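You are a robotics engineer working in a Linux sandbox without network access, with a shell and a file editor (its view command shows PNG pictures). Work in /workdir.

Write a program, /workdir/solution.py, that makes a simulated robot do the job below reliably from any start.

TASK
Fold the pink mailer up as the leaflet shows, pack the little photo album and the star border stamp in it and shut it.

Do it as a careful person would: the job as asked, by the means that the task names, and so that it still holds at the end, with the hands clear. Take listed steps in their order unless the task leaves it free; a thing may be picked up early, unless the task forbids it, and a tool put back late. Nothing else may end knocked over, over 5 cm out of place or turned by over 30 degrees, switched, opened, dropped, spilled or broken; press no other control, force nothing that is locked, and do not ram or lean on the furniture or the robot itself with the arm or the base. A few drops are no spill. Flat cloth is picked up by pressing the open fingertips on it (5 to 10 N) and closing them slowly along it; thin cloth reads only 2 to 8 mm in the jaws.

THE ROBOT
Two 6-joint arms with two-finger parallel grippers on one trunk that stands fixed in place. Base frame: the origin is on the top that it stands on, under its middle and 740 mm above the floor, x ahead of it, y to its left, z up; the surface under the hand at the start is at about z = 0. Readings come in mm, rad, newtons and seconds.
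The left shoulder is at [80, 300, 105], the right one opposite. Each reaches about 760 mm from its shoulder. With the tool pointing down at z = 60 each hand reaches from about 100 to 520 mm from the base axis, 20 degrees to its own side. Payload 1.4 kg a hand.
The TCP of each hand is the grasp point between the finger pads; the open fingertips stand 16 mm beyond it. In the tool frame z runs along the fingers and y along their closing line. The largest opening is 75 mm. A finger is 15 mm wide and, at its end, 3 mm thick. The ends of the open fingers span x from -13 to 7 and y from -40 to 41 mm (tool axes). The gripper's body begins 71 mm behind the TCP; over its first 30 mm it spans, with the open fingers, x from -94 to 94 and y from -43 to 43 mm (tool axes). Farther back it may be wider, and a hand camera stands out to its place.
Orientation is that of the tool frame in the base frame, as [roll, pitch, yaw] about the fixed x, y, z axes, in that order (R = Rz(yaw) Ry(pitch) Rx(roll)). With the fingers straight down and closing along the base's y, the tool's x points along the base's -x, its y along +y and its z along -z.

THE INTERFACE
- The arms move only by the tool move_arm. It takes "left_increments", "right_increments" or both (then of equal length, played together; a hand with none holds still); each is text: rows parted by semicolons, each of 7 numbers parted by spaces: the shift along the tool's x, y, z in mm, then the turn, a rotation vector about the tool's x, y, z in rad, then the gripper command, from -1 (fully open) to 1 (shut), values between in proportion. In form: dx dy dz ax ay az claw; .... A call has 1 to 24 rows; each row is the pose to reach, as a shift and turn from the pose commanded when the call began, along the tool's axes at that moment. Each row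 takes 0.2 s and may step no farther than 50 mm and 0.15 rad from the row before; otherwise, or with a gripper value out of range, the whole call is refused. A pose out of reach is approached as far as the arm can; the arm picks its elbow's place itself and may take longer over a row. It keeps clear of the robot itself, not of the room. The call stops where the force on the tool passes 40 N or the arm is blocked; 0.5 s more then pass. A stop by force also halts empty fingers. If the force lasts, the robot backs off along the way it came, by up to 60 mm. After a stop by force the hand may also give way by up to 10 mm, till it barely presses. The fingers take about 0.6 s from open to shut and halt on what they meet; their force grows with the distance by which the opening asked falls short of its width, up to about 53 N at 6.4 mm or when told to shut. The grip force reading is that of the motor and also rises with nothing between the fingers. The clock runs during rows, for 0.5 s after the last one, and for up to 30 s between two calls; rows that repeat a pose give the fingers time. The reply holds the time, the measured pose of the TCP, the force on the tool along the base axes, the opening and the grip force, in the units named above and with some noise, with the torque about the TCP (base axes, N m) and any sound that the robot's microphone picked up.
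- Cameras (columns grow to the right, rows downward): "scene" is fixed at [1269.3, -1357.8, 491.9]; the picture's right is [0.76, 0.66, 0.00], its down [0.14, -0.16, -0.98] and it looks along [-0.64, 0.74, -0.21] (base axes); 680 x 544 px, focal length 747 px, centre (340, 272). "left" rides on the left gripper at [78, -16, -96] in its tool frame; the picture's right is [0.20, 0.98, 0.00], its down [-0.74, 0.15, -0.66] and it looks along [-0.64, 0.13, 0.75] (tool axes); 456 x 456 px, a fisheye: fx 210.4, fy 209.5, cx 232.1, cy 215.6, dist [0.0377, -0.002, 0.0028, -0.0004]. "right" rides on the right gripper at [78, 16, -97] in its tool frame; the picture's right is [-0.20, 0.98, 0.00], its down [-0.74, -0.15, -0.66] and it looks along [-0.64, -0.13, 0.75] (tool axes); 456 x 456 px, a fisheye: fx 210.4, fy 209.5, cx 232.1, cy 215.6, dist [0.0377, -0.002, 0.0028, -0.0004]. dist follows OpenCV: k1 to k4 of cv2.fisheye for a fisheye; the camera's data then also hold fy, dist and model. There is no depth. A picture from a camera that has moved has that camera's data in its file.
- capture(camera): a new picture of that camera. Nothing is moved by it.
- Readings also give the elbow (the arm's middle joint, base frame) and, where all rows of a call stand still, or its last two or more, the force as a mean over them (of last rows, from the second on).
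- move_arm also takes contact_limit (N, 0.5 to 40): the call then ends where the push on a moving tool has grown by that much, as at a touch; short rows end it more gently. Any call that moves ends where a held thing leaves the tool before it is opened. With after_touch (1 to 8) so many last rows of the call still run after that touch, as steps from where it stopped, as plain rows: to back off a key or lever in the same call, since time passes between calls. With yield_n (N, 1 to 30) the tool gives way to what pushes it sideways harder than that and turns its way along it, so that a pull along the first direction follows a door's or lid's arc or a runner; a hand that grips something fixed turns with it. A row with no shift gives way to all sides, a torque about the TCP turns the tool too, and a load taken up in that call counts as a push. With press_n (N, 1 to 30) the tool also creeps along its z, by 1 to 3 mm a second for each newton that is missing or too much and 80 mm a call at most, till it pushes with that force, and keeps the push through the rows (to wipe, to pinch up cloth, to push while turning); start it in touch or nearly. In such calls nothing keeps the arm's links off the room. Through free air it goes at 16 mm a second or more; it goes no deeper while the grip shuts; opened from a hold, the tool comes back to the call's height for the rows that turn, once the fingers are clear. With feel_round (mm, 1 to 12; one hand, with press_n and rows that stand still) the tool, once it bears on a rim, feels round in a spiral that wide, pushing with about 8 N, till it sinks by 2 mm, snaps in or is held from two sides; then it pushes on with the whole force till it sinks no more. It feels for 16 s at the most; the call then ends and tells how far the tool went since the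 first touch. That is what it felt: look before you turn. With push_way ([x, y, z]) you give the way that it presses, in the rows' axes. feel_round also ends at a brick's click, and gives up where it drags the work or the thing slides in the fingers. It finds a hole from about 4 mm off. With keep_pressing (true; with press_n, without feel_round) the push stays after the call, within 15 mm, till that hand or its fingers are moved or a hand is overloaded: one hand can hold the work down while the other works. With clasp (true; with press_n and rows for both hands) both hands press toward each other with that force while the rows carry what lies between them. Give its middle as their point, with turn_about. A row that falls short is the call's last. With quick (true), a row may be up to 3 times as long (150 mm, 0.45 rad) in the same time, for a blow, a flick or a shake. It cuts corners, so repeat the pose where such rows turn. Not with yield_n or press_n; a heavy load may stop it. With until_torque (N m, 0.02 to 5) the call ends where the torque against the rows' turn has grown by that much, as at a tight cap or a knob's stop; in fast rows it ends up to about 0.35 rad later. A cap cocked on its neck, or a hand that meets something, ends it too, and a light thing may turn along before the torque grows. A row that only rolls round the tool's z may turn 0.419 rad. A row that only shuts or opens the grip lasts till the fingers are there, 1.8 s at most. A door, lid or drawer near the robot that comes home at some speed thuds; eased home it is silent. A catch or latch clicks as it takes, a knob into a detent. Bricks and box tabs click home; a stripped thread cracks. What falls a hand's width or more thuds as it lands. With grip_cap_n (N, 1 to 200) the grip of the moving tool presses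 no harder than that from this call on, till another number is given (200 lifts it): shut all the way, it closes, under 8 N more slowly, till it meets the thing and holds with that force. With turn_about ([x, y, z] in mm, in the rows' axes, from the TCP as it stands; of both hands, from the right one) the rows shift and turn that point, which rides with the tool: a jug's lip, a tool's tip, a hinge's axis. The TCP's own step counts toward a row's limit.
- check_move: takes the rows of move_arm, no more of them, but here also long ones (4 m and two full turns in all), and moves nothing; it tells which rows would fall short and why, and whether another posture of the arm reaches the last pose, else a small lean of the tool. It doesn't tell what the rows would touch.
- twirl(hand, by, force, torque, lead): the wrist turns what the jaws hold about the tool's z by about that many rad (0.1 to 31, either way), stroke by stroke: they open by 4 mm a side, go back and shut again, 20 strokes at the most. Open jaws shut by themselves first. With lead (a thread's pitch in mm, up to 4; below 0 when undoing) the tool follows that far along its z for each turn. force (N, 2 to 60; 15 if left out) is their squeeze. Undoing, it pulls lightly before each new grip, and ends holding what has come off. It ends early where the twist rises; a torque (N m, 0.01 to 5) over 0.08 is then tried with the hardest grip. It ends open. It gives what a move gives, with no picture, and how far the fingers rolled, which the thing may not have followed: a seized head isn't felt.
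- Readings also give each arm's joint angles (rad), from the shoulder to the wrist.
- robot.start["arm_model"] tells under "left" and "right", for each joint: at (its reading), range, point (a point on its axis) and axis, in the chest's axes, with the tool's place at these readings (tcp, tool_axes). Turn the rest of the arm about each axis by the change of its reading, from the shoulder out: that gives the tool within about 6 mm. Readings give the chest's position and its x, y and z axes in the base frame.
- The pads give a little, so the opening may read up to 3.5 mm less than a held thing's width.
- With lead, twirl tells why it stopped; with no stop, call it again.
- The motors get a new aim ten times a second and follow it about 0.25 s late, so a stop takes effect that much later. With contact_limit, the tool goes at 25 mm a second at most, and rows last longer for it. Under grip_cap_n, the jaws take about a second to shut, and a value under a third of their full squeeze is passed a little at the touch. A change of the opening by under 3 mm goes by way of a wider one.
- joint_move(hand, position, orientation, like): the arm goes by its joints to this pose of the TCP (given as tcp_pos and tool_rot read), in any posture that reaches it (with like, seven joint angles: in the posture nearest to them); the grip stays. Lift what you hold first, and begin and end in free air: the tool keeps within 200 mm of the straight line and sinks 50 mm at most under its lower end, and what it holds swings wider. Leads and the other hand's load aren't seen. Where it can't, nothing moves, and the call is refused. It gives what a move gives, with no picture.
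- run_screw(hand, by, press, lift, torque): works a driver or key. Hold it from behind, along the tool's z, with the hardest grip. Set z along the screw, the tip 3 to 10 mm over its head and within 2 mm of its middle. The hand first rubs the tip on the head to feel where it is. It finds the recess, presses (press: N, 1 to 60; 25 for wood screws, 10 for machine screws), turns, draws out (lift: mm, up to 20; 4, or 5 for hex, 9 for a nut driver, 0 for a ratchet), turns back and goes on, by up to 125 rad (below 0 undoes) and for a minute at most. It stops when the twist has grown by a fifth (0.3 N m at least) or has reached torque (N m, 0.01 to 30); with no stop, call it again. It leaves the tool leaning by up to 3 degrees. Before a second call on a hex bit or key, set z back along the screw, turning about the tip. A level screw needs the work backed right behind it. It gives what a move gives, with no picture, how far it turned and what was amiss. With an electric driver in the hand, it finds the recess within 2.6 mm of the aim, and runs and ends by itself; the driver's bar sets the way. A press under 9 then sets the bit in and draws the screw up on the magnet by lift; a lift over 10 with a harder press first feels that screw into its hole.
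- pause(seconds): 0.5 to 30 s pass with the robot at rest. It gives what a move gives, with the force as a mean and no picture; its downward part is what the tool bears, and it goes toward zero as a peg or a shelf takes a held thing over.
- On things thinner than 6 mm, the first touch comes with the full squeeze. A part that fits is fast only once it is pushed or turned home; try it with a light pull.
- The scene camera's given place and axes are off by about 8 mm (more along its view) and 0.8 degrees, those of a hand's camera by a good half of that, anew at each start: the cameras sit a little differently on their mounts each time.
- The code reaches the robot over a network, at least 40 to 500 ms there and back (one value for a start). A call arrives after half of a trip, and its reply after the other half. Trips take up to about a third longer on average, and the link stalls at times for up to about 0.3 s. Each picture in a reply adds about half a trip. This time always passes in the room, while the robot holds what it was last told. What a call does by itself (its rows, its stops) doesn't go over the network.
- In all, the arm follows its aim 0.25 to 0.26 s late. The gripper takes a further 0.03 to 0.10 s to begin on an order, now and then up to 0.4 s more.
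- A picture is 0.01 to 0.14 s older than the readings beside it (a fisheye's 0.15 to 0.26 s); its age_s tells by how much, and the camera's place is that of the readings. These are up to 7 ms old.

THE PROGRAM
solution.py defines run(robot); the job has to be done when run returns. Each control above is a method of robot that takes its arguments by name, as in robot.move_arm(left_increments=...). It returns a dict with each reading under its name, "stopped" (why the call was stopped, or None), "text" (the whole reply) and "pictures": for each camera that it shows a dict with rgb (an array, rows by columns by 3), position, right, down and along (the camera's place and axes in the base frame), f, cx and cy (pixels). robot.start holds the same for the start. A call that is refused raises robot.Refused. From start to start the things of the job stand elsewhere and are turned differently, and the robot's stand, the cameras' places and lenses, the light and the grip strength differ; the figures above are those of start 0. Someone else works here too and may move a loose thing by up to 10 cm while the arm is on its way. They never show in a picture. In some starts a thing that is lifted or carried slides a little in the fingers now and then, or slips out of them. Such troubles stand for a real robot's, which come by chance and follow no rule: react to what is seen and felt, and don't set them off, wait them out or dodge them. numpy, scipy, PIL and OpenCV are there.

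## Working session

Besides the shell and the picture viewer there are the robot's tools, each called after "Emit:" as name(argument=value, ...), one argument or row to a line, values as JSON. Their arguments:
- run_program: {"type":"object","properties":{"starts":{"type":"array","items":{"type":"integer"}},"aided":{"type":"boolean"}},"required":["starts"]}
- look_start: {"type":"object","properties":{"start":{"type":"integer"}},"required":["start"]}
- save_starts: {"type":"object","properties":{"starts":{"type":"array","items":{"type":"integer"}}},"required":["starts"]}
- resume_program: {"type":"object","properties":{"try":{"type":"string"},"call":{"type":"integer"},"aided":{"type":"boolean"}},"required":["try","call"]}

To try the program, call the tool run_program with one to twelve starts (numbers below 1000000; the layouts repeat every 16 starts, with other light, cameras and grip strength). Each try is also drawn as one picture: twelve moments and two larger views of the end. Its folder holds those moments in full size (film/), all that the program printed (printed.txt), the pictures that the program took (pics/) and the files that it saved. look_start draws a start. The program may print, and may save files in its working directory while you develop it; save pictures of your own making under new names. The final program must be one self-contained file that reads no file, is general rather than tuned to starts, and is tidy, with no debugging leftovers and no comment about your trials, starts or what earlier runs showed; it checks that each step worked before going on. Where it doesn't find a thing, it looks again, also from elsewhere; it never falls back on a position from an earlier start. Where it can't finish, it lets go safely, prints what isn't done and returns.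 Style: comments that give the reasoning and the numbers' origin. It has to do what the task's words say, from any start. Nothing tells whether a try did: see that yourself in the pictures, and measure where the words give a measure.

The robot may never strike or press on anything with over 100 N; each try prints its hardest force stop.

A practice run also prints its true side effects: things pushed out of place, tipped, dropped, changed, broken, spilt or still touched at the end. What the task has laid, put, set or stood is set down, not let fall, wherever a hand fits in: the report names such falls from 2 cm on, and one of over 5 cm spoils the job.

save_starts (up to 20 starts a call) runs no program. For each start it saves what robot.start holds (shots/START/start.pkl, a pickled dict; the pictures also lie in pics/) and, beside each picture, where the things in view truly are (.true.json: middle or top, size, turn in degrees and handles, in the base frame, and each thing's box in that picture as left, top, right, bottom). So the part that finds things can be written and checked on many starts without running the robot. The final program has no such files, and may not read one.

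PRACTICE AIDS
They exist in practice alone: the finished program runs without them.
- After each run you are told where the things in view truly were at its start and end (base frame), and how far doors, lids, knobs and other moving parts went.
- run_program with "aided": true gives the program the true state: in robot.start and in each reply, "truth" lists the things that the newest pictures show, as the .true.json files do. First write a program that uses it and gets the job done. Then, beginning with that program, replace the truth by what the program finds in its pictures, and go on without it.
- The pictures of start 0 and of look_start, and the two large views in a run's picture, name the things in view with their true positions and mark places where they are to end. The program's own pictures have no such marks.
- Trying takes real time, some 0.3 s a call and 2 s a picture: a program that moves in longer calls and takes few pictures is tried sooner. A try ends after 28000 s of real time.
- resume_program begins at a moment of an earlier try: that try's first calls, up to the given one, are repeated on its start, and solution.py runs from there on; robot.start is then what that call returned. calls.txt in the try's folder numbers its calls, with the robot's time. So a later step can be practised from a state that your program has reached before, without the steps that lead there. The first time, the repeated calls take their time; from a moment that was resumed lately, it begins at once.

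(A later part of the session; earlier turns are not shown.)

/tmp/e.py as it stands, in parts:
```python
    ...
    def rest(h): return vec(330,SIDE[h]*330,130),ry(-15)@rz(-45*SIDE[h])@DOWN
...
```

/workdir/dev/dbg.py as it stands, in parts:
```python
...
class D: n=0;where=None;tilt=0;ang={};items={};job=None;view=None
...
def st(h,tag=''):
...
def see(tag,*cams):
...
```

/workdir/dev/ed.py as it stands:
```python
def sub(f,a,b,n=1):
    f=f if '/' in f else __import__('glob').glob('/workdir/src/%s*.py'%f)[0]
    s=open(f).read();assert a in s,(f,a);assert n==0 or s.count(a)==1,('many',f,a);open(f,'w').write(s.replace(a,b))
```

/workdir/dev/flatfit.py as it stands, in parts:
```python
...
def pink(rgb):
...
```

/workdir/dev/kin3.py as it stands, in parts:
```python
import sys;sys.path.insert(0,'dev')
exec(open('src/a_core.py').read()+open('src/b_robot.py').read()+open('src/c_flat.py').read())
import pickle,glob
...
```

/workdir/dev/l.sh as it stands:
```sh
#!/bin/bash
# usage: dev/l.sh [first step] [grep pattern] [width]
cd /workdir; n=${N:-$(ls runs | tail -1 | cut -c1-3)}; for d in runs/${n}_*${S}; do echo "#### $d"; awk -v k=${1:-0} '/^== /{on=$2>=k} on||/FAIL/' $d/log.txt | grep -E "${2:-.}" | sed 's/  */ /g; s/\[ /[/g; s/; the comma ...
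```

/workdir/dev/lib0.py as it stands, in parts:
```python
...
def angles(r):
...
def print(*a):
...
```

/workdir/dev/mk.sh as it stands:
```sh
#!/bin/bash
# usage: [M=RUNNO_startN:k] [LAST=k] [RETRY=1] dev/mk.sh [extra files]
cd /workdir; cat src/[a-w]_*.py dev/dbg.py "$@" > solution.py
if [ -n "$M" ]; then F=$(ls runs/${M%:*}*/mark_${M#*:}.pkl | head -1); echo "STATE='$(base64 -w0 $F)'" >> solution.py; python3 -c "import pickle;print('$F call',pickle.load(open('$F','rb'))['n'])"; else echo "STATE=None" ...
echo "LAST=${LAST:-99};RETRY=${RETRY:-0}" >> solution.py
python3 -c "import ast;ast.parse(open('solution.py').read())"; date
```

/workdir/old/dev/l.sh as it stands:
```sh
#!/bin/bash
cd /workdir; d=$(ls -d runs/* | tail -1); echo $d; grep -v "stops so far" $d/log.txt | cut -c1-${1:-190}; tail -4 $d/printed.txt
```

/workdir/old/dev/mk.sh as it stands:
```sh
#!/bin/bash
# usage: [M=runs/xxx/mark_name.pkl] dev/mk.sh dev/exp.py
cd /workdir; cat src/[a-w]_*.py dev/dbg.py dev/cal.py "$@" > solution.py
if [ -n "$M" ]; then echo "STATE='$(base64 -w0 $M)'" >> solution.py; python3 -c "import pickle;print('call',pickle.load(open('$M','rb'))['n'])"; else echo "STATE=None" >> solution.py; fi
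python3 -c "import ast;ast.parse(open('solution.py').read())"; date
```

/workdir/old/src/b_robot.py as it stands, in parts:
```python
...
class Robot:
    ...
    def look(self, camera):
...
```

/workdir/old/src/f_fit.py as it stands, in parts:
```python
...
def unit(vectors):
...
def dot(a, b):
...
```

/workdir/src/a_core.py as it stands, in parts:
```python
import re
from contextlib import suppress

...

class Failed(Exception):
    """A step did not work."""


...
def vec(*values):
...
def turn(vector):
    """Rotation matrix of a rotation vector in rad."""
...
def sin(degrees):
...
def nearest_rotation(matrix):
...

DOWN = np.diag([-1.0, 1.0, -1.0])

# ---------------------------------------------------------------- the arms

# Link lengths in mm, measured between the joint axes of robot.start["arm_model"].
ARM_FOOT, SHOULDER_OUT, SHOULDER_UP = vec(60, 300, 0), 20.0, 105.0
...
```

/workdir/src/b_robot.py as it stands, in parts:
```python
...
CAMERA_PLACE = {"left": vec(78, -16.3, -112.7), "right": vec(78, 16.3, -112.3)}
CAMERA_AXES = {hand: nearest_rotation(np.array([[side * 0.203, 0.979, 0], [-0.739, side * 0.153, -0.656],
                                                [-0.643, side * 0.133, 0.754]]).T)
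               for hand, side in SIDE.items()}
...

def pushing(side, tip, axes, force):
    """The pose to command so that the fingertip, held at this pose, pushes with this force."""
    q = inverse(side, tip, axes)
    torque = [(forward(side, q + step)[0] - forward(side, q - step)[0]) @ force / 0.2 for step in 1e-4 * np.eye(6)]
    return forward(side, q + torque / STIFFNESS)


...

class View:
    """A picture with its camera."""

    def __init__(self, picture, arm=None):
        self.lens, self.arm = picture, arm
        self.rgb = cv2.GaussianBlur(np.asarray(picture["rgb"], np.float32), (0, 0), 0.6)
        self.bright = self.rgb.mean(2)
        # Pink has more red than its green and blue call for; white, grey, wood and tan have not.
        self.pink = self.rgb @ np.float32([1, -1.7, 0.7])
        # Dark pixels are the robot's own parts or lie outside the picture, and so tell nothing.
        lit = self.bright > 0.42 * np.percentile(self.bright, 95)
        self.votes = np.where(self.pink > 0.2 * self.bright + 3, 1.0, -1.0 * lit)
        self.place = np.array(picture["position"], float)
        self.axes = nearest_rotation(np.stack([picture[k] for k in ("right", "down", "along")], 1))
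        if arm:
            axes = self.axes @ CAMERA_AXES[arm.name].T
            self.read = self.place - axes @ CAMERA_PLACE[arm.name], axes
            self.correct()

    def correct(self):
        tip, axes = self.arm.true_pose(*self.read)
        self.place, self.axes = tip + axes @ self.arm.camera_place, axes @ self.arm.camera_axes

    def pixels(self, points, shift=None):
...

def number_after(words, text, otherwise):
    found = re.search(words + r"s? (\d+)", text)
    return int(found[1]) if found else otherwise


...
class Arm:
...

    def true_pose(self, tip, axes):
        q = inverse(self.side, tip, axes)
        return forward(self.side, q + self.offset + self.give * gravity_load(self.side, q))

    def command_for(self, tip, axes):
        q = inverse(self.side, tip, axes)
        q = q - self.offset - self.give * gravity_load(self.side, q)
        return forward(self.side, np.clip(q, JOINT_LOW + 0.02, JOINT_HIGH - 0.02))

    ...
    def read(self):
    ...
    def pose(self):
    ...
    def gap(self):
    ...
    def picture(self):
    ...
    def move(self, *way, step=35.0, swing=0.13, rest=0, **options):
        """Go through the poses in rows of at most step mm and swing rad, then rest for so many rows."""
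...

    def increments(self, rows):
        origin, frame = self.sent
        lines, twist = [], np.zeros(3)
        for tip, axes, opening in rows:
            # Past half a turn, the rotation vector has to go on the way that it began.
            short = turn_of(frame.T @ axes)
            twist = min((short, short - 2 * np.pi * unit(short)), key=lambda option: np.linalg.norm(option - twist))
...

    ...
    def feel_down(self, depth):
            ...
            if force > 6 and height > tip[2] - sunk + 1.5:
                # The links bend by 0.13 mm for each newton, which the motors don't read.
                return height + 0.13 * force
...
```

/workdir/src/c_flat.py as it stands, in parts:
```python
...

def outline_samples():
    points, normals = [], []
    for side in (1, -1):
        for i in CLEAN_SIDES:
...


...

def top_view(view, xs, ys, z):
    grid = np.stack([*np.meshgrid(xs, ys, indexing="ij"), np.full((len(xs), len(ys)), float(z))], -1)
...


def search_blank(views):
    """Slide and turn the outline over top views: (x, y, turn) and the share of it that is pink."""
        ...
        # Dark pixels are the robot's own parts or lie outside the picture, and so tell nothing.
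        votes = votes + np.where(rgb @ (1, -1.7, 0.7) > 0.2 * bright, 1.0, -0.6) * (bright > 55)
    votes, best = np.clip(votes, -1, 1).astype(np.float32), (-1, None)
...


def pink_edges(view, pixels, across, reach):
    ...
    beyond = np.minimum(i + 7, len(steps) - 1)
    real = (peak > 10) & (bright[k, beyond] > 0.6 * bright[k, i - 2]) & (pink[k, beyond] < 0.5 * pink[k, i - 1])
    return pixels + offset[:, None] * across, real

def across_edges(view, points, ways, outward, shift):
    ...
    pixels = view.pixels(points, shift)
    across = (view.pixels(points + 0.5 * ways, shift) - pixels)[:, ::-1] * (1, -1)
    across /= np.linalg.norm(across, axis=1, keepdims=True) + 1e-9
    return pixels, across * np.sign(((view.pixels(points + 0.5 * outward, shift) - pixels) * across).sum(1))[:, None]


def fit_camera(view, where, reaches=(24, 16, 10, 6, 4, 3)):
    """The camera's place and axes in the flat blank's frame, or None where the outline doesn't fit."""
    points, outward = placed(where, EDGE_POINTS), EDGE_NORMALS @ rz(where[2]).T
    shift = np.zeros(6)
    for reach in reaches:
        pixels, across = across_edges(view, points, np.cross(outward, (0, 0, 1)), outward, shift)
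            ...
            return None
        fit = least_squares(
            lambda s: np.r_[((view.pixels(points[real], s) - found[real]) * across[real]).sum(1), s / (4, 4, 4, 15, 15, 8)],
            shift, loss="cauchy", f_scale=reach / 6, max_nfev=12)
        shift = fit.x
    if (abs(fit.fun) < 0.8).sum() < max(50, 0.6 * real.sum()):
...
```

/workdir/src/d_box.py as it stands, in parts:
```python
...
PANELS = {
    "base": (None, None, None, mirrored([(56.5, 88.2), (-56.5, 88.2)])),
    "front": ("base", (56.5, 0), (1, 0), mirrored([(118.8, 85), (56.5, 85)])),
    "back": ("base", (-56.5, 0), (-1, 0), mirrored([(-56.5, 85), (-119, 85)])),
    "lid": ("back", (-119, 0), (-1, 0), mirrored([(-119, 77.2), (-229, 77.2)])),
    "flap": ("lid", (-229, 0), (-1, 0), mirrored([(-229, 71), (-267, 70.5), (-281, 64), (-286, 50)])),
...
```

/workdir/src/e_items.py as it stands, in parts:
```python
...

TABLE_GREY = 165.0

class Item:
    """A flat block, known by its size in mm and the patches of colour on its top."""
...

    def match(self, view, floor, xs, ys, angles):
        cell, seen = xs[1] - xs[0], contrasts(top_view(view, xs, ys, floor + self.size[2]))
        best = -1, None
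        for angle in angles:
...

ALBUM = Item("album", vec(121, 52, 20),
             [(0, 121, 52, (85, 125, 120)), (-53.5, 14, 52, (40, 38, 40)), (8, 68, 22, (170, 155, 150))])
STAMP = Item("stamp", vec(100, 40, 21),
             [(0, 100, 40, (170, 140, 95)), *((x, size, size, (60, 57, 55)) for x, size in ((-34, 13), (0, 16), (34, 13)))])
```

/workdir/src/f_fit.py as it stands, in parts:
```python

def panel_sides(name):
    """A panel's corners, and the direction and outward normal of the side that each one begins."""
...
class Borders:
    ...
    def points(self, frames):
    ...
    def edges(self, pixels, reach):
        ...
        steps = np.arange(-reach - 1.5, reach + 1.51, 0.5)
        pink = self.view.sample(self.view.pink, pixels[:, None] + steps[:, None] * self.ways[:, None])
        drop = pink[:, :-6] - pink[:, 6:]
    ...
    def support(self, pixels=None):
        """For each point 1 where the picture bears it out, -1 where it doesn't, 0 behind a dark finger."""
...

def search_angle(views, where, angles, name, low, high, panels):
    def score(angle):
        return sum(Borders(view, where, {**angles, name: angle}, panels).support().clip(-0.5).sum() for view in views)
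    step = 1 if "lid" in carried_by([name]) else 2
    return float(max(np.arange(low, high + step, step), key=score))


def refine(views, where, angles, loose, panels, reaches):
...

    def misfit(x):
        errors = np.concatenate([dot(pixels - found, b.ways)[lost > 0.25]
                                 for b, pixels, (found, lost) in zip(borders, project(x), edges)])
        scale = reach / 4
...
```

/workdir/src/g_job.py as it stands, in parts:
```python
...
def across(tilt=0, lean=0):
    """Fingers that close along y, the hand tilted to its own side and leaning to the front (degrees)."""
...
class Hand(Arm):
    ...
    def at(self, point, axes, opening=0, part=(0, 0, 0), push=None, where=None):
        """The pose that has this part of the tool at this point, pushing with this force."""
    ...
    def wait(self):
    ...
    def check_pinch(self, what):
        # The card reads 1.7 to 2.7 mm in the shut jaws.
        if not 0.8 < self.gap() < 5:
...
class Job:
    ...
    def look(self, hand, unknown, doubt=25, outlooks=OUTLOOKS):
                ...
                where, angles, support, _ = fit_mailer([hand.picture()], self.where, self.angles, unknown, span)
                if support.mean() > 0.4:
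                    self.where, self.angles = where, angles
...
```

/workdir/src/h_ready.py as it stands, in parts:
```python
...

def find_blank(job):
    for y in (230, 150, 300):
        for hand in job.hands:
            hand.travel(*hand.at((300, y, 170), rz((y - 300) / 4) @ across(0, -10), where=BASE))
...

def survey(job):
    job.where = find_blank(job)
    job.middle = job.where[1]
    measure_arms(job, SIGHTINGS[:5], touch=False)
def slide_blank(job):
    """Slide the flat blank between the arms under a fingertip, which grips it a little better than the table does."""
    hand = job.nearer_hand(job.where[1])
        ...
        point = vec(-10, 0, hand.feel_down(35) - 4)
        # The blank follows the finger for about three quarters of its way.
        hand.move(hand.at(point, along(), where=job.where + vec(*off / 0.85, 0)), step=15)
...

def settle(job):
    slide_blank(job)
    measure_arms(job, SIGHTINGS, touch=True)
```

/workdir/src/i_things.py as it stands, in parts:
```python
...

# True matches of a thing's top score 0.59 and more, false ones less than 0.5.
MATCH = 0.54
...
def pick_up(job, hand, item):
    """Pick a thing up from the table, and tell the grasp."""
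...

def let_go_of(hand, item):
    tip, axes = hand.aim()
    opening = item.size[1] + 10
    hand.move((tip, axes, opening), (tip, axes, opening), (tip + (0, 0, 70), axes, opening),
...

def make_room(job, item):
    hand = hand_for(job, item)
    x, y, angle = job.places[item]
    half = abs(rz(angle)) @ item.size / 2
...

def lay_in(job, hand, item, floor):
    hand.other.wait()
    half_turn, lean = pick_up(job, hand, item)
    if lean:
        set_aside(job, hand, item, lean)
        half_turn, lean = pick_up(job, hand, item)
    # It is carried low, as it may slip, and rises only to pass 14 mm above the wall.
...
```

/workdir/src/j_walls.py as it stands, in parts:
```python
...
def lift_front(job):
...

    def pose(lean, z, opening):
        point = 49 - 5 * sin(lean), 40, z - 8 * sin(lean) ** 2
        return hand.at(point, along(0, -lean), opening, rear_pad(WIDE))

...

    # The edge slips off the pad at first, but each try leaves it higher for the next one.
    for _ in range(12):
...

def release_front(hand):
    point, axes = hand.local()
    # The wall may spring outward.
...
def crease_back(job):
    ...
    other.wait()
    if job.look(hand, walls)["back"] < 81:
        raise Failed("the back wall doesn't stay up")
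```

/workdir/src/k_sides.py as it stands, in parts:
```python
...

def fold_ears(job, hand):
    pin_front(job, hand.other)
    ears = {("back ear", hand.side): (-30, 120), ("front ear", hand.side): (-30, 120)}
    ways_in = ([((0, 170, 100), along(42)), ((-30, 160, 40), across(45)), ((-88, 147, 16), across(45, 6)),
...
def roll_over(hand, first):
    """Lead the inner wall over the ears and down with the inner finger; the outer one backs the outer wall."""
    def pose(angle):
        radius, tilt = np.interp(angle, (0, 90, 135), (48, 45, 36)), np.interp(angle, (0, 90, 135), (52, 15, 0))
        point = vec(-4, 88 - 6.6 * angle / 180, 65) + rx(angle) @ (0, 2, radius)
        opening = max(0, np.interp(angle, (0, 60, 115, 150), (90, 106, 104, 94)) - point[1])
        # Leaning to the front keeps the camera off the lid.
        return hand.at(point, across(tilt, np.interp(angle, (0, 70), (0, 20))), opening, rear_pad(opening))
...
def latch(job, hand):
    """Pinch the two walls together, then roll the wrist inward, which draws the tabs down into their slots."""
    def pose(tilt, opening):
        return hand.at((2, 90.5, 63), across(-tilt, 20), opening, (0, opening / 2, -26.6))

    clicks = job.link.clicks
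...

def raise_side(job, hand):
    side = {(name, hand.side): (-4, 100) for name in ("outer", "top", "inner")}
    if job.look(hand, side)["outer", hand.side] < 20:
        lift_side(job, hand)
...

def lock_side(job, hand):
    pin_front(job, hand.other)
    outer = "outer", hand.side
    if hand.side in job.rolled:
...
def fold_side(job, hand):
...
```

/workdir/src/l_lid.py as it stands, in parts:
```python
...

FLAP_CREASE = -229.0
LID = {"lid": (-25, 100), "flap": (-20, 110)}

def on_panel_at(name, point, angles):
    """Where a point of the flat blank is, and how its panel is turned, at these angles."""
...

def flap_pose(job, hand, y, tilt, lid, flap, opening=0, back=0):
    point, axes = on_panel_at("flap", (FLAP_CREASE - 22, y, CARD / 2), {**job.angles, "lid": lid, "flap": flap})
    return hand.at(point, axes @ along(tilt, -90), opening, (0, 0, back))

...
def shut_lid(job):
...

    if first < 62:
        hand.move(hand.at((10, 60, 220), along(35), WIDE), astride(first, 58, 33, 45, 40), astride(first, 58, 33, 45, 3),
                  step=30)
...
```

Emit:
resume_program(
  try="058_start32",
  call=296,
  aided=true,
)

```text
start 32: the program ran to its end; ended at 689 s after 33 calls; force stops 0; side effects: none; picture: runs/060_start32/film.png
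truly, at the start (base frame, mm): pink mailer middle [248.0, -33.0, 2.0], turned 71.0 degrees; little photo album middle [157.0, -425.0, 10.0], turned -87.0 degrees; pink mailer inside top [244.0, -32.0, 3.0], turned 71.0 degrees; star border stamp middle [177.0, 250.0, 11.0], turned 84.0 degrees; pink mailer right inner wall middle [310.0, 146.0, 2.0], turned to 0.0 degrees (shut 90.0, open 0.0); pink mailer right wall top middle [298.0, 113.0, 2.0], turned to 0.0 degrees (shut 90.0, open 0.0); pink mailer right outer wall middle [287.0, 80.0, 2.0], turned to -0.0 degrees (shut 90.0, open 0.0); pink mailer right front ear middle [366.0, 42.0, 2.0], turned to -0.0 degrees (shut 90.0, open 0.0); pink mailer right back ear middle [202.0, 99.0, 2.0], turned to 0.0 degrees (shut 90.0, open 0.0); pink mailer right lid wing middle [115.0, 119.0, 2.0], turned to 0.0 degrees (shut 90.0, open 0.0); pink mailer left inner wall middle [186.0, -212.0, 2.0], turned to 0.0 degrees (shut 90.0, open 0.0); folded cream baby top middle [-149.0, -787.0, 34.0], turned 91.0 degrees; folded blue baby top middle [-154.0, -788.0, 14.0], turned 89.0 degrees; pink mailer front wall middle [331.0, -62.0, 2.0], turned to 0.0 degrees (shut 90.0, open 0.0); cream keepsake tray middle [-152.0, -790.0, 13.0], turned 90.0 degrees; pink mailer left wall top middle [197.0, -179.0, 2.0], turned to 0.0 degrees (shut 90.0, open 0.0)
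truly, at the end (base frame, mm): pink mailer middle [277.0, -3.0, 2.0], turned 89.0 degrees; little photo album middle [157.0, -425.0, 10.0], turned -87.0 degrees; pink mailer inside top [273.0, -3.0, 3.0], turned 89.0 degrees; star border stamp middle [249.0, 291.0, 11.0], turned 180.0 degrees; pink mailer right wall top middle [279.0, 82.0, 65.0], turned to 86.2 degrees (shut 90.0, open 0.0); pink mailer right lid wing middle [217.0, 99.0, 120.0], turned to 0.3 degrees (shut 90.0, open 0.0); pink mailer right inner wall middle [279.0, 79.0, 34.0], turned to 93.2 degrees (shut 90.0, open 0.0); pink mailer right outer wall middle [279.0, 86.0, 33.0], turned to 89.5 degrees (shut 90.0, open 0.0); pink mailer lid middle [214.0, -1.0, 119.0], turned to 0.3 degrees (shut 90.0, open 0.0); pink mailer right back ear middle [246.0, 83.0, 33.0], turned to 89.5 degrees (shut 90.0, open 0.0); pink mailer tuck flap middle [210.0, -1.0, 202.0], turned to 0.0 degrees (shut 90.0, open 0.0); pink mailer front wall middle [335.0, -4.0, 33.0], turned to 88.4 degrees (shut 90.0, open 0.0); pink mailer back wall middle [219.0, -1.0, 33.0], turned to 86.7 degrees (shut 90.0, open 0.0); pink mailer left lid wing middle [212.0, -101.0, 120.0], turned to 1.1 degrees (shut 90.0, open 0.0); pink mailer left wall top middle [275.0, -88.0, 65.0], turned to 87.1 degrees (shut 90.0, open 0.0); pink mailer left outer wall middle [275.0, -91.0, 33.0], turned to 89.5 degrees (shut 90.0, open 0.0)
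truly, parts that move: pink mailer right inner wall turns from 90 (shut) to 0 (open) degrees: 0 at the start, -0.1 to 112.4 on the way, 93.2 at the end; pink mailer right wall top turns from 90 (shut) to 0 (open) degrees: 0 at the start, -0.3 to 98.8 on the way, 86.2 at the end; pink mailer right outer wall turns from 90 (shut) to 0 (open) degrees: -0 at the start, -0 to 90.4 on the way, 89.5 at the end; pink mailer right front ear turns from 90 (shut) to 0 (open) degrees: -0 at the start, -0 to 147 on the way, 89.5 at the end; pink mailer right back ear turns from 90 (shut) to 0 (open) degrees: 0 at the start, -27.8 to 147.7 on the way, 89.5 at the end; pink mailer right lid wing turns from 90 (shut) to 0 (open) degrees: 0 at the start, 0 to 0.5 on the way, 0.3 at the end; pink mailer left inner wall turns from 90 (shut) to 0 (open) degrees: 0 at the start, 0 to 108.6 on the way, 92.2 at the end; pink mailer front wall turns from 90 (shut) to 0 (open) degrees: 0 at the start, -3.6 to 108.1 on the way, 88.4 at the end
```

```bash
cd /workdir; dev/l.sh 10 . 170
```

```text
#### runs/060_start32
== 10 fold_side left call 296 t=623
[299] fit l [278.8 2 -1.6] s 0.80 n 336 B=87 F=89 in+=22 out+=-3 top+=-6 | d [1 1.6 0.4] B=87 F=89 in+=1 out+=0 top+=1
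[307] fit l [276.5 -0.8 -1 ] s 0.80 n 346 B=87 F=89 in+=10 out+=27 top+=-6 | d [0.7 1.8 -0 ] B=87 F=88 in+=1 out+=8 top+=1
[312] roll_over l [-6 74 44] F [-2 1 2] g42 [276 -3 -1] B=87 F=88 be-=90 be+=89 fe-=90 fe+=89 in-=92 in+=41 out-=90 out+=87 top-=87 top+=89 w-=1
[314] latch l [-8 77 39] F [3 -3 6] g27 [276 -3 -1] in+=54 out+=90 top+=99
[316] latch l [-9 84 41] F [1 -4 5] g9 [276 -3 -1] in+=112 top+=68
 [317] heard: click, click
[318] latch l [-8 84 40] F [2 -0 6] g12 [276 -3 -1] in+=100 top+=80
[320] latch l [-7 77 38] F [2 -2 -0] g25 [276 -3 -1] in+=99
 [322] BIG lock_side 1427 l [0 1 16] r [0 -1 10]
[328] fit l [277.1 -1.5 -1.5] s 0.79 n 299 B=87 F=89 | d [1.3 1.1 -0.6] B=87 F=88
[329] END t=688 [277 -3 -1] B=87 F=88 top+=86
{'album': (157.0, -425.0, 10.0, -87.0, 0), 'stamp': (249.0, 291.0, 11.0, 180.0, 0)}
```

```bash
cd /workdir && cat > dev/x.py <<'E'
D.trace=['latch','roll_over','take_up_again'];D.big=15
_plan=plan;_restore=restore
def restore(J):
    r=dict(J.link.readings);k=_restore(J);J.link.readings.update(r);D.n=317
    for h in J.hands: h.sent=h.read();h.exact=False
    J.left.opening=J.left.gap();J.where=vec(277.1,-.5,-1.3);J.rolled.add(1);J.angles.update({('outer',1):50,('top',1):52,('inner',1):58});return k
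FIRST=[1]
def test(J,hand):
    if FIRST:
        FIRST.pop();st(J.left);st(J.right);see('stop','left','right')
        if MODE==0:
            hand.move(*[hand.at((2, 90.5, 63), across(-t, 20), 26, (0, 13, -26.6)) for t in (6,-4)],rest=1,grip_cap_n=200)
            return latch(J,hand)
        raise Failed('test')
    fold_side(J,hand)
def plan(J):
    p=_plan(J);p[10]=('t',test,J.left);return p
MODE=0
E
M=058_start32:10 LAST=11 RETRY=1 dev/mk.sh dev/x.py
```

```text
runs/058_start32/mark_10.pkl call 296
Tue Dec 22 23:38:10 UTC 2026
```

Emit:
resume_program(
  try="058_start32",
  call=317,
  aided=true,
)

```text
start 32: the program ran to its end; ended at 677 s after 12 calls; force stops 1, the hardest at 40 N; side effects: swap box front is still touched; picture: runs/061_start32/film.png
truly, at the start (base frame, mm): pink mailer middle [248.0, -33.0, 2.0], turned 71.0 degrees; little photo album middle [157.0, -425.0, 10.0], turned -87.0 degrees; pink mailer inside top [244.0, -32.0, 3.0], turned 71.0 degrees; star border stamp middle [177.0, 250.0, 11.0], turned 84.0 degrees; pink mailer right inner wall middle [310.0, 146.0, 2.0], turned to 0.0 degrees (shut 90.0, open 0.0); pink mailer right wall top middle [298.0, 113.0, 2.0], turned to 0.0 degrees (shut 90.0, open 0.0); pink mailer right outer wall middle [287.0, 80.0, 2.0], turned to -0.0 degrees (shut 90.0, open 0.0); pink mailer right front ear middle [366.0, 42.0, 2.0], turned to -0.0 degrees (shut 90.0, open 0.0); pink mailer right back ear middle [202.0, 99.0, 2.0], turned to 0.0 degrees (shut 90.0, open 0.0); pink mailer right lid wing middle [115.0, 119.0, 2.0], turned to 0.0 degrees (shut 90.0, open 0.0); pink mailer left inner wall middle [186.0, -212.0, 2.0], turned to 0.0 degrees (shut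 90.0, open 0.0); folded cream baby top middle [-149.0, -787.0, 34.0], turned 91.0 degrees; folded blue baby top middle [-154.0, -788.0, 14.0], turned 89.0 degrees; pink mailer front wall middle [331.0, -62.0, 2.0], turned to 0.0 degrees (shut 90.0, open 0.0); cream keepsake tray middle [-152.0, -790.0, 13.0], turned 90.0 degrees; pink mailer left wall top middle [197.0, -179.0, 2.0], turned to 0.0 degrees (shut 90.0, open 0.0)
truly, at the end (base frame, mm): pink mailer middle [278.0, -2.0, 2.0], turned 88.0 degrees; little photo album middle [157.0, -425.0, 10.0], turned -87.0 degrees; pink mailer inside top [274.0, -2.0, 3.0], turned 88.0 degrees; star border stamp middle [249.0, 291.0, 11.0], turned 180.0 degrees; pink mailer right wall top middle [281.0, 83.0, 65.0], turned to 79.8 degrees (shut 90.0, open 0.0); pink mailer right inner wall middle [281.0, 79.0, 35.0], turned to 99.5 degrees (shut 90.0, open 0.0); pink mailer right outer wall middle [281.0, 86.0, 33.0], turned to 89.6 degrees (shut 90.0, open 0.0); pink mailer right back ear middle [247.0, 84.0, 33.0], turned to 89.5 degrees (shut 90.0, open 0.0); pink mailer left front ear middle [307.0, -88.0, 33.0], turned to 89.5 degrees (shut 90.0, open 0.0); pink mailer front wall middle [335.0, -4.0, 33.0], turned to 87.8 degrees (shut 90.0, open 0.0); pink mailer left inner wall middle [275.0, -83.0, 34.0], turned to 92.3 degrees (shut 90.0, open 0.0); pink mailer left wall top middle [275.0, -87.0, 65.0], turned to 87.0 degrees (shut 90.0, open 0.0); pink mailer left outer wall middle [274.0, -91.0, 33.0], turned to 89.5 degrees (shut 90.0, open 0.0); pink mailer right lid wing middle [218.0, 100.0, 120.0], turned to 0.3 degrees (shut 90.0, open 0.0); pink mailer back wall middle [219.0, 0.0, 33.0], turned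 to 86.2 degrees (shut 90.0, open 0.0); pink mailer left back ear middle [241.0, -86.0, 33.0], turned to 89.5 degrees (shut 90.0, open 0.0)
truly, parts that move: pink mailer right inner wall turns from 90 (shut) to 0 (open) degrees: 0 at the start, 0 to 111.7 on the way, 99.5 at the end; pink mailer right wall top turns from 90 (shut) to 0 (open) degrees: 0 at the start, 0 to 99 on the way, 79.8 at the end; pink mailer right outer wall turns from 90 (shut) to 0 (open) degrees: -0 at the start, -0 to 90.4 on the way, 89.6 at the end; pink mailer right front ear turns from 90 (shut) to 0 (open) degrees: -0 at the start, -0 to 90.1 on the way, 89.8 at the end; pink mailer right back ear turns from 90 (shut) to 0 (open) degrees: 0 at the start, 0 to 90 on the way, 89.5 at the end; pink mailer right lid wing turns from 90 (shut) to 0 (open) degrees: 0 at the start, 0 to 0.4 on the way, 0.3 at the end; pink mailer left inner wall turns from 90 (shut) to 0 (open) degrees: 0 at the start, 0 to 92.3 on the way, 92.3 at the end; pink mailer front wall turns from 90 (shut) to 0 (open) degrees: 0 at the start, 0 to 89 on the way, 87.8 at the end
```

```bash
cd /workdir; dev/l.sh 10 . 170; sed -i 's/^MODE=0/MODE=1/' dev/x.py;  M=058_start32:10 LAST=11 RETRY=1 dev/mk.sh dev/x.py
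```

```text
#### runs/061_start32
== 10 test left call 317 t=664
 [317] l [-8.4 83.3 41.3] err [0 0 0] F [-2 2.6 -0.4] gap 8.7
 [317] r [55.3 45.6 38.8] err [0 0 0] F [-1.5 0 2.8] gap 2.6
[319] stop [277 -2 -2] B=86 F=88 in+=110 top+=70
[322] latch l [-9 78 38] F [3 -4 8] g27 [275 -2 -2] B=86 F=88 be-=90 be+=90 fe-=90 fe+=90 in-=92 in+=83 out-=90 out+=90 top-=87 top+=71 w-=1
[324] latch l [-10 85 39] F [2 -4 2] g9 [275 -2 -1] in+=112 top+=68
 [325] heard: click, click
[326] latch l [-8 85 40] F [2 1 6] g11 [276 -1 -2] in+=100 top+=80
[328] latch l [-8 77 37] F [3 -2 0] g25 [277 -2 -2] 
[329] END t=676 [278 -2 -2] B=86 F=88 in+=100 top+=80
{'album': (157.0, -425.0, 10.0, -87.0, 0), 'stamp': (249.0, 291.0, 11.0, 180.0, 0)}
runs/058_start32/mark_10.pkl call 296
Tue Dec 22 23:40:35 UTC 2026
```

Emit:
resume_program(
  try="058_start32",
  call=317,
  aided=true,
)

```text
start 32: the program ran to its end; ended at 735 s after 39 calls; force stops 1, the hardest at 40 N; side effects: none; picture: runs/062_start32/film.png
truly, at the start (base frame, mm): pink mailer middle [248.0, -33.0, 2.0], turned 71.0 degrees; little photo album middle [157.0, -425.0, 10.0], turned -87.0 degrees; pink mailer inside top [244.0, -32.0, 3.0], turned 71.0 degrees; star border stamp middle [177.0, 250.0, 11.0], turned 84.0 degrees; pink mailer right inner wall middle [310.0, 146.0, 2.0], turned to 0.0 degrees (shut 90.0, open 0.0); pink mailer right wall top middle [298.0, 113.0, 2.0], turned to 0.0 degrees (shut 90.0, open 0.0); pink mailer right outer wall middle [287.0, 80.0, 2.0], turned to -0.0 degrees (shut 90.0, open 0.0); pink mailer right front ear middle [366.0, 42.0, 2.0], turned to -0.0 degrees (shut 90.0, open 0.0); pink mailer right back ear middle [202.0, 99.0, 2.0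], turned to 0.0 degrees (shut 90.0, open 0.0); pink mailer right lid wing middle [115.0, 119.0, 2.0], turned to 0.0 degrees (shut 90.0, open 0.0); pink mailer left inner wall middle [186.0, -212.0, 2.0], turned to 0.0 degrees (shut 90.0, open 0.0); folded cream baby top middle [-149.0, -787.0, 34.0], turned 91.0 degrees; folded blue baby top middle [-154.0, -788.0, 14.0], turned 89.0 degrees; pink mailer front wall middle [331.0, -62.0, 2.0], turned to 0.0 degrees (shut 90.0, open 0.0); cream keepsake tray middle [-152.0, -790.0, 13.0], turned 90.0 degrees; pink mailer left wall top middle [197.0, -179.0, 2.0], turned to 0.0 degrees (shut 90.0, open 0.0)
truly, at the end (base frame, mm): pink mailer middle [278.0, -3.0, 2.0], turned 88.0 degrees; little photo album middle [157.0, -425.0, 10.0], turned -87.0 degrees; pink mailer inside top [274.0, -3.0, 3.0], turned 88.0 degrees; star border stamp middle [249.0, 291.0, 11.0], turned 180.0 degrees; pink mailer right wall top middle [281.0, 82.0, 65.0], turned to 82.8 degrees (shut 90.0, open 0.0); pink mailer right lid wing middle [218.0, 100.0, 120.0], turned to 0.3 degrees (shut 90.0, open 0.0); pink mailer right inner wall middle [281.0, 78.0, 34.0], turned to 96.5 degrees (shut 90.0, open 0.0); pink mailer right outer wall middle [281.0, 85.0, 33.0], turned to 89.6 degrees (shut 90.0, open 0.0); pink mailer right back ear middle [248.0, 83.0, 33.0], turned to 89.5 degrees (shut 90.0, open 0.0); pink mailer lid middle [215.0, -1.0, 119.0], turned to 0.3 degrees (shut 90.0, open 0.0); pink mailer tuck flap middle [210.0, -1.0, 202.0], turned to 0.0 degrees (shut 90.0, open 0.0); pink mailer front wall middle [335.0, -5.0, 33.0], turned to 88.8 degrees (shut 90.0, open 0.0); pink mailer back wall middle [219.0, -1.0, 33.0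], turned to 86.6 degrees (shut 90.0, open 0.0); pink mailer left lid wing middle [211.0, -101.0, 120.0], turned to 1.1 degrees (shut 90.0, open 0.0); pink mailer left wall top middle [275.0, -88.0, 65.0], turned to 87.0 degrees (shut 90.0, open 0.0); pink mailer left outer wall middle [275.0, -91.0, 33.0], turned to 89.5 degrees (shut 90.0, open 0.0)
truly, parts that move: pink mailer right inner wall turns from 90 (shut) to 0 (open) degrees: 0 at the start, 0 to 114.4 on the way, 96.5 at the end; pink mailer right wall top turns from 90 (shut) to 0 (open) degrees: 0 at the start, 0 to 83.2 on the way, 82.8 at the end; pink mailer right outer wall turns from 90 (shut) to 0 (open) degrees: -0 at the start, -0 to 90.4 on the way, 89.6 at the end; pink mailer right front ear turns from 90 (shut) to 0 (open) degrees: -0 at the start, -0 to 90 on the way, 89.5 at the end; pink mailer right back ear turns from 90 (shut) to 0 (open) degrees: 0 at the start, 0 to 90 on the way, 89.5 at the end; pink mailer right lid wing turns from 90 (shut) to 0 (open) degrees: 0 at the start, 0 to 0.4 on the way, 0.3 at the end; pink mailer left inner wall turns from 90 (shut) to 0 (open) degrees: 0 at the start, 0 to 92.3 on the way, 92.3 at the end; pink mailer front wall turns from 90 (shut) to 0 (open) degrees: 0 at the start, 0 to 89.7 on the way, 88.8 at the end
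Trouble: test.
```

```bash
cd /workdir; dev/l.sh 10 . 170
```

```text
#### runs/062_start32
== 10 test left call 317 t=664
 [317] l [-8.4 83.3 41.3] err [0 0 0] F [-2 2.6 -0.4] gap 8.7
 [317] r [55.3 45.6 38.8] err [0 0 0] F [-1.5 0 2.8] gap 2.6
[319] stop [277 -2 -2] B=86 F=88 in+=110 top+=70
[327] fit r [276.5 -3.2 -1.9] s 0.73 n 293 B=87 F=87 | d [-0.3 -0.7 0 ] B=86 F=88
[333] fit l [277 -0.3 -1.9] s 0.64 n 313 B=87 F=89 out+=47 | d [1.2 2.2 0 ] B=86 F=89 out+=50
[335] take_up_a l [-4 98 62] F [-3 0 -0] g70 [276 -3 -2] B=86 F=89 be-=90 be+=88 fe-=90 fe+=87 in-=92 in+=59 out-=90 out+=50 top-=87 top+=52 w-=1
[337] take_up_a l [-6 71 61] F [-2 1 -1] g57 [276 -3 -2] fe+=88 out+=77
[339] roll_over l [-5 73 44] F [-2 1 2] g42 [276 -3 -2] be+=89 in+=88 out+=84 top+=45
[341] latch l [-6 76 38] F [2 -1 6] g27 [276 -3 -2] be+=90 fe+=90 in+=87 out+=90 top+=68
[343] latch l [-7 83 39] F [4 -5 4] g8 [276 -3 -2] in+=114 top+=66
 [344] heard: click, click
[345] latch l [-6 84 39] F [-2 3 1] g11 [277 -3 -2] in+=101 top+=80
[347] latch l [-7 76 39] F [2 -1 1] g25 [277 -3 -2] 
 [349] BIG lock_side 1427 l [0 -0 17] r [1 0 10]
[355] fit l [277.6 -1.6 -2.2] s 0.79 n 299 B=87 F=89 | d [0.7 0.9 -0.2] B=87 F=89
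[356] END t=733 [278 -3 -2] B=87 F=89 in+=96 top+=83
{'album': (157.0, -425.0, 10.0, -87.0, 0), 'stamp': (249.0, 291.0, 11.0, 180.0, 0)}
Trouble: test.
```

```bash
cd /workdir && cp -r src /tmp/src_062 && python3 - <<'E'
exec(open('dev/ed.py').read())
sub('a','import re\nfrom contextlib','''"""Fold the pink mailer, pack the photo album and the stamp in it, and shut it.

The order is the leaflet's: front and back walls, ears, side walls with their inner walls rolled
over till the tabs click, then the two things, then the lid's wings and flap, and the lid.

The arms' readings are off by more than the work allows, so each arm is first calibrated against
the flat blank. From then on the mailer is a model of hinged panels, which is fitted to the hand
cameras' pictures before and after each step.

Lengths are in mm, forces in N, and angles in degrees but for the joints' and the rows' (rad). The
mailer's frame lies on the table in the middle of its base: x to the front wall, y to the left.
A place is x, y and a turn about z. Points at the mailer follow from the panels' sizes in PANELS,
with room added for the fingers, the gripper and its camera.
"""
import re
from contextlib''')
sub('a','''class Failed(Exception):''','''class Failed(Exception):''')
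sub('a','''DOWN = np.diag([-1.0, 1.0, -1.0])

# ---''','''# The tool's axes with the fingers straight down, closing along y.
DOWN = np.diag([-1.0, 1.0, -1.0])


# ---''')
sub('a','''# Link lengths in mm, measured between the joint axes of robot.start["arm_model"].''','''# Lengths between the joint axes, and the joints' ranges, as robot.start["arm_model"] gives them.''')
sub('a','''def pushing(side''','''def pushing(side''')
sub('b','''        # The links bend by 0.13 mm''','''        # The links bend by 0.13 mm''')
sub('b','''    def correct(self):
''','''    def correct(self):
''')
sub('b','''            self.read = self.place - axes @ CAMERA_PLACE[arm.name], axes
            self.correct()

    def correct(self):
        tip, axes = self.arm.true_pose(*self.read)
        self.place, self.axes = tip + axes @ self.arm.camera_place, axes @ self.arm.camera_axes
''','''            XX
''')
s=open('src/b_robot.py').read()
a=s.index('class View');b=s.index('def number_after')
s=s[:a]+'''# ---------------------------------------------------------------- pictures and moves

class View:
    """A hand camera's picture, with the place and axes at which that camera truly is."""

    def __init__(self, picture, arm):
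        self.lens, self.arm = picture, arm
        self.rgb = cv2.GaussianBlur(np.asarray(picture["rgb"], np.float32), (0, 0), 0.6)
        self.bright = self.rgb.mean(2)
        self.pink = self.rgb @ PINK
        # Dark pixels are the robot's own parts or lie outside the picture, and so tell nothing.
        lit = self.bright > 0.42 * np.percentile(self.bright, 95)
        self.votes = np.where(self.pink > 0.2 * self.bright + 3, 1.0, -1.0 * lit)
        camera = nearest_rotation(np.stack([picture[key] for key in ("right", "down", "along")], 1))
        axes = camera @ CAMERA_AXES[arm.name].T
        self.read = vec(*picture["position"]) - axes @ CAMERA_PLACE[arm.name], axes
        tip, axes = arm.true_pose(*self.read)
        self.place, self.axes = tip + axes @ arm.camera_place, axes @ arm.camera_axes

    def shifted(self, shift):
        """The camera's place and axes, moved by three angles and three lengths."""
        if shift is None:
            return self.place, self.axes
        return self.place + shift[3:], turn(np.radians(shift[:3])) @ self.axes

    def pixels(self, points, shift=None):
        """Where points show, by OpenCV's fisheye model."""
        (place, axes), lens = self.shifted(shift), self.lens
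        x, y, z = np.moveaxis((points - place) @ axes, -1, 0)
        aside = np.hypot(x, y) + 1e-9
        angle = np.arctan2(aside, z)
        scale = angle * np.polyval([*lens["dist"][::-1], 1], angle ** 2) / aside
        return np.stack([lens["cx"] + lens["f"] * scale * x, lens["cy"] + lens["fy"] * scale * y], -1)

    def from_above(self, xs, ys, z):
        """The picture as a top view of the plane at this height."""
        grid = np.stack([*np.meshgrid(xs, ys, indexing="ij"), np.full((len(xs), len(ys)), float(z))], -1)
        pixels = self.pixels(grid).astype(np.float32)
        return cv2.remap(self.rgb, pixels[..., 0], pixels[..., 1], cv2.INTER_LINEAR)


def sample(layer, pixels):
    return map_coordinates(layer, [pixels[..., 1], pixels[..., 0]], order=1)


'''+s[b:]
s=s.replace('''# ---------------------------------------------------------------- pictures and moves

''','''# ---------------------------------------------------------------- pictures and moves

# Pink has more red than its green and blue call for; white, grey, wood and tan have not.
PINK = np.float32([1, -1.7, 0.7])


''')
open('src/b_robot.py','w').write(s)
s=open('src/c_flat.py').read()
a=s.index('def top_view');b=s.index('def search_blank')
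s=s[:a]+s[b:]
s=s.replace('top_view(view, xs','view.from_above(xs').replace('view.sample(','sample(').replace('rgb @ (1, -1.7, 0.7)','rgb @ PINK').replace("""        # Dark pixels are the robot's own parts or lie outside the picture, and so tell nothing.
""","""        # What isn't pink counts for less, as a thing on the blank may hide it; dark cells are out of view.
""")
open('src/c_flat.py','w').write(s)
sub('e','top_view(view, xs','view.from_above(xs')
sub('f','self.view.sample(','sample(',0)
sub('f','view.sample(','sample(',0)
sub('b','''    def true_pose(self, tip, axes):
''','''    def true_pose(self, tip, axes):
        """Where the fingertip truly is at a pose that was read or commanded."""
''')
sub('b','''    def command_for(self, tip, axes):
''','''    def command_for(self, tip, axes):
        """The reverse of true_pose, kept just inside the joints' ranges."""
''')
sub('b','''    def increments(self, rows):
''','''    def increments(self, rows):
        """Commanded poses as the rows of move_arm."""
''')
sub('c','''def outline_samples():
''','''def outline_samples():
    """Points every 3 mm along the clean sides, less the thumb notch and the tabs, and their outward normals."""
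''')
sub('c','''    real = (peak > 10)''','''    # A dark finger in front of the blank ends the pink too, but isn't its edge.
    real = (peak > 10)''')
sub('c','''        fit = least_squares(
            lambda s: np.r_[((view.pixels(points[real], s) - found[real]) * across[real]).sum(1), s / (4, 4, 4, 15, 15, 8)],
            shift, loss="cauchy", f_scale=reach / 6, max_nfev=12)
''','''        fit = least_squares(misfit, shift, loss="cauchy", f_scale=reach / 6, max_nfev=12)
''')
sub('c','''    shift = np.zeros(6)
    for reach in reaches:''','''
    def misfit(shift):
        # The readings may be off by some degrees and by a centimetre or more.
        return np.r_[dot(view.pixels(points, shift) - found, across)[real], shift / (4, 4, 4, 15, 15, 8)]

    shift = np.zeros(6)
    for reach in (24, 16, 10, 6, 4, 3):''')
sub('c','def fit_camera(view, where, reaches=(24, 16, 10, 6, 4, 3)):','def fit_camera(view, where):')
sub('c','''    across = (view.pixels(points + 0.5 * ways, shift) - pixels)[:, ::-1] * (1, -1)
    across /= np.linalg.norm(across, axis=1, keepdims=True) + 1e-9
    return pixels, across * np.sign(((view.pixels(points + 0.5 * outward, shift) - pixels) * across).sum(1))[:, None]''','''    across = unit(view.pixels(points + 0.5 * ways, shift) - pixels)[:, ::-1] * (1, -1)
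    return pixels, across * np.sign(dot(view.pixels(points + 0.5 * outward, shift) - pixels, across))[:, None]''')
sub('c','''    def misfit(x):
        for arm, errors''','''    def misfit(x):
        """Each error in units of what its measurement is good for: mm, degrees or pixels."""
        for arm, errors''')
sub('e','''TABLE_GREY = 165.0''','''# Only contrasts are compared, so any light grey stands for the table.
TABLE_GREY = 165.0''')
sub('e','''    def match(self, view, floor, xs, ys, angles):
''','''    def match(self, view, floor, xs, ys, angles):
        """The best correlation on this grid and its place, for the thing lying at the height of floor."""
''')
sub('e','''ALBUM = Item("album", vec(121, 52, 20),''','''# The album is teal, with a dark spine and a label; the stamp is wood, with three dark stars.
ALBUM = Item("album", vec(121, 52, 20),''')
sub('e','''             [(0, 100, 40, (170, 140, 95)), *((x, size, size, (60, 57, 55)) for x, size in ((-34, 13), (0, 16), (34, 13)))])''',
'''             [(0, 100, 40, (170, 140, 95)),
              *((x, size, size, (60, 57, 55)) for x, size in ((-34, 13), (0, 16), (34, 13)))])''')
sub('f','''def panel_sides(name):''','''# ---------------------------------------------------------------- measuring the mailer in a picture

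def panel_sides(name):''')
sub('f','''def search_angle(views, where, angles, name, low, high, panels):
''','''def search_angle(views, where, angles, name, low, high, panels):
    """The angle of a crease at which most of these panels' borders are borne out."""
''')
sub('f','''for view in views)
    step = 1''','''for view in views)

    # The lid's far edge moves by several pixels for each degree.
    step = 1''')
sub('g',"# The card reads 1.7 to 2.7 mm in the shut jaws.","# The pads give a little, so the 3 mm card reads less than that.")
sub('g','''                if support.mean() > 0.4:''','''                # At 0.4, seven in ten of the border's points lie on an end of the pink.
                if len(support) and support.mean() > 0.4:''')
sub('h','''def find_blank(job):
''','''def find_blank(job):
    """Look down with both hands, and from other places if less than a third of the blank shows."""
''')
sub('h','''def survey(job):
''','''def survey(job):
    """Find the blank, and calibrate the arms well enough to pick things up."""
''')
sub('h','''    """Slide the flat blank between the arms under a fingertip, which grips it a little better than the table does."""''','''    """Slide the flat blank between the arms under a fingertip, which grips it better than the table does."""''')
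sub('h',"# The blank follows the finger for about three quarters of its way.","# The finger creeps on the card, so it goes a little farther than the blank has to.")
sub('h','''def settle(job):
''','''def settle(job):
    """Bring the blank to the working place, and calibrate the arms in the postures of the work."""
''')
sub('i',"# True matches of a thing's top score 0.59 and more, false ones less than 0.5.","# It takes a thing's own shape and colours to correlate this well; shadows and other things don't.")
sub('i','''def make_room(job, item):
''','''def make_room(job, item):
    """Move a thing that lies on the blank or in the way of the folding."""
''')
sub('i','''def let_go_of(hand, item):
''','''def let_go_of(hand, item):
    """Open by only 5 mm a side, which fits inside the mailer, and go straight up."""
''')
sub('i','''def lay_in(job, hand, item, floor):
    hand.other.wait()
    half_turn, lean = pick_up(job, hand, item)
    if lean:''','''def lay_in(job, hand, item, floor):
    """Pick a thing up, carry it over the side wall and set it down in the mailer."""
    hand.other.wait()
    half_turn, lean = pick_up(job, hand, item)
    # A leaning hand doesn't fit between the walls, so the thing is taken anew where the hand can be upright.
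    if lean:''')
sub('j','''def release_front(hand):
''','''def release_front(hand):
''')
sub('j',"# The edge slips off the pad at first, but each try leaves it higher for the next one.","# The edge may slip off the pad, but the crease keeps some of each lift for the next one.")
sub('j','''    def pose(lean, z, opening):
        point = 49''','''    def pose(lean, z, opening):
        # With the rear finger at x = 49, the front one of the open hand stands 5 mm beyond the wall's edge.
        point = 49''')
sub('j','''    if job.look(hand, walls)["back"] < 81:''','''    # Any lower, and its ears could not swing in over the base.
    if job.look(hand, walls)["back"] < 81:''')
sub('k','''def fold_ears(job, hand):
''','''def fold_ears(job, hand):
    """Sweep the back ear and then the front ear of this side flat against its wall, to crease it."""
''')
sub('k','''def raise_side(job, hand):
''','''def raise_side(job, hand):
    """Stand the flat side upright with a finger under its end."""
''')
sub('k','''def lock_side(job, hand):
''','''def lock_side(job, hand):
    """Raise a side, roll its inner wall over the ears, and click the tabs home."""
''')
sub('k','''    def pose(tilt, opening):
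        return hand.at((2, 90.5, 63)''','''    def pose(tilt, opening):
        # The outer pad rests on the wall's top edge, so the fingertips reach 27 mm down the walls.
        return hand.at((2, 90.5, 63)''')
sub('l','''FLAP_CREASE = -229.0
LID''','''FLAP_CREASE = PANELS["flap"][1][0]
# All the angles at which the lid and its flap can rest.
LID''')
sub('l','''def flap_pose(job, hand, y, tilt, lid, flap, opening=0, back=0):
''','''def flap_pose(job, hand, y, tilt, lid, flap, opening=0, back=0):
    """The fingers on both faces of the flap, 22 mm from its crease."""
''')
sub('l','''    def pose(angle):
        point, _ = on_panel_at(("wing", 1), (-183, 120.2, -3 - 3 * abs(sin(angle))), {**job.angles, ("wing", 1): angle})
''','''    def pose(angle):
        # The fingertip is behind the middle of the wing, 10 mm in from its edge.
        flat = -183, 120.2, -3 - 3 * abs(sin(angle))
        point, _ = on_panel_at(("wing", 1), flat, {**job.angles, ("wing", 1): angle})
''')
sub('l','''    if first < 62:
''','''    # From 62 degrees on, the flap's edge is below the front wall's, and only the press is left to do.
    if first < 62:
''')
E
cat src/[a-w]_*.py > /tmp/s.py; awk 'length>120{print FILENAME": "FNR": "length}' src/*.py; python3 -m pyflakes /tmp/s.py; python3 -m pycodestyle --max-line-length=120 /tmp/s.py | head; python3 - <<'E'
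import ast,re
s=open('/tmp/s.py').read();t=ast.parse(s)
names=[n.name for n in ast.walk(t) if isinstance(n,(ast.FunctionDef,ast.ClassDef))]+[x.id for n in t.body if isinstance(n,ast.Assign) for x in ast.walk(n.targets[0]) if isinstance(x,ast.Name)]+[n.attr for n in ast.walk(t) if isinstance(n,ast.Attribute) and isinstance(n.ctx,ast.Store)]
print([n for n in set(names) if len(re.findall(r'\b%s\b'%n,s))<2])
E
grep -n "views" src/f_fit.py | head -30; cat dev/ld.py
```

```text
src/c_flat.py: 99: 124
src/e_items.py: 55: 124
src/f_fit.py: 62: 121
src/l_lid.py: 96: 124
src/l_lid.py: 103: 121
['run']
103:def search_place(views, where, angles, panels, span):
109:    for view in views:
120:def search_angle(views, where, angles, name, low, high, panels):
122:        return sum(Borders(view, where, {**angles, name: angle}, panels).support().clip(-0.5).sum() for view in views)
127:def refine(views, where, angles, loose, panels, reaches):
129:    start = np.r_[where, [angles.get(name, 0) for name in loose], np.zeros(6 * len(views))]
131:    spread = np.r_[10, 10, 5, [3] * len(loose), np.tile([0.06, 0.06, 0.06, 0.25, 0.25, 0.2], len(views))]
149:        borders = [Borders(view, *unpack(x), panels) for view in views]
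156:def fit_mailer(views, where, angles, unknown, span):
163:        where, span = search_place(views, where, angles, panels, span), span / 2.5
164:    where, angles, *_ = refine(views, where, angles, [name for name in loose if name in panels], panels, (8, 4))
168:        angles[name] = search_angle(views, where, angles, name, *unknown[name], carried_by([name]) - carried_by(left))
169:    return refine(views, where, angles, loose, PANELS, (5, 3))
import glob,pickle,numpy as np
exec(open('/workdir/dev/geo.py').read())
class A(Arm):
    def __init__(s,n,e): s.name,s.side=n,SIDE[n];s.set_errors(e)
def load(f):
    d=pickle.load(open(f+'.pkl','rb'));p=dict(d['lens']);p['rgb']=cv2.imread(f+d['cam'][0]+'.png')[...,::-1]
    return View(p,A(d['cam'],d['errors'][d['cam']]) if d['cam']!='scene' else None),dTraceback (most recent call last):
  File "<stdin>", line 27, in <module>
  File "<string>", line 3, in sub
AssertionError: ('/workdir/src/a_core.py', 'def pushing(side')
python3.13: No module named pyflakes
python3.13: No module named pycodestyle
```

```bash
ls -t /tmp/bash_jobs.*/ | head -3; d=$(ls -td /tmp/bash_jobs.*/* | sed -n 2p); ls $d; grep -l "def pushing" /workdir/src/*
```

```text
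a2854786d7e1
all_scene.png
dev
geo0.py
leaf.png
m.png
m2.png
old
pics
rect.py
rect9.png
rect_all.png
runs
shots
solution.py
src
start0
top9.png
/workdir/src/b_robot.py
```

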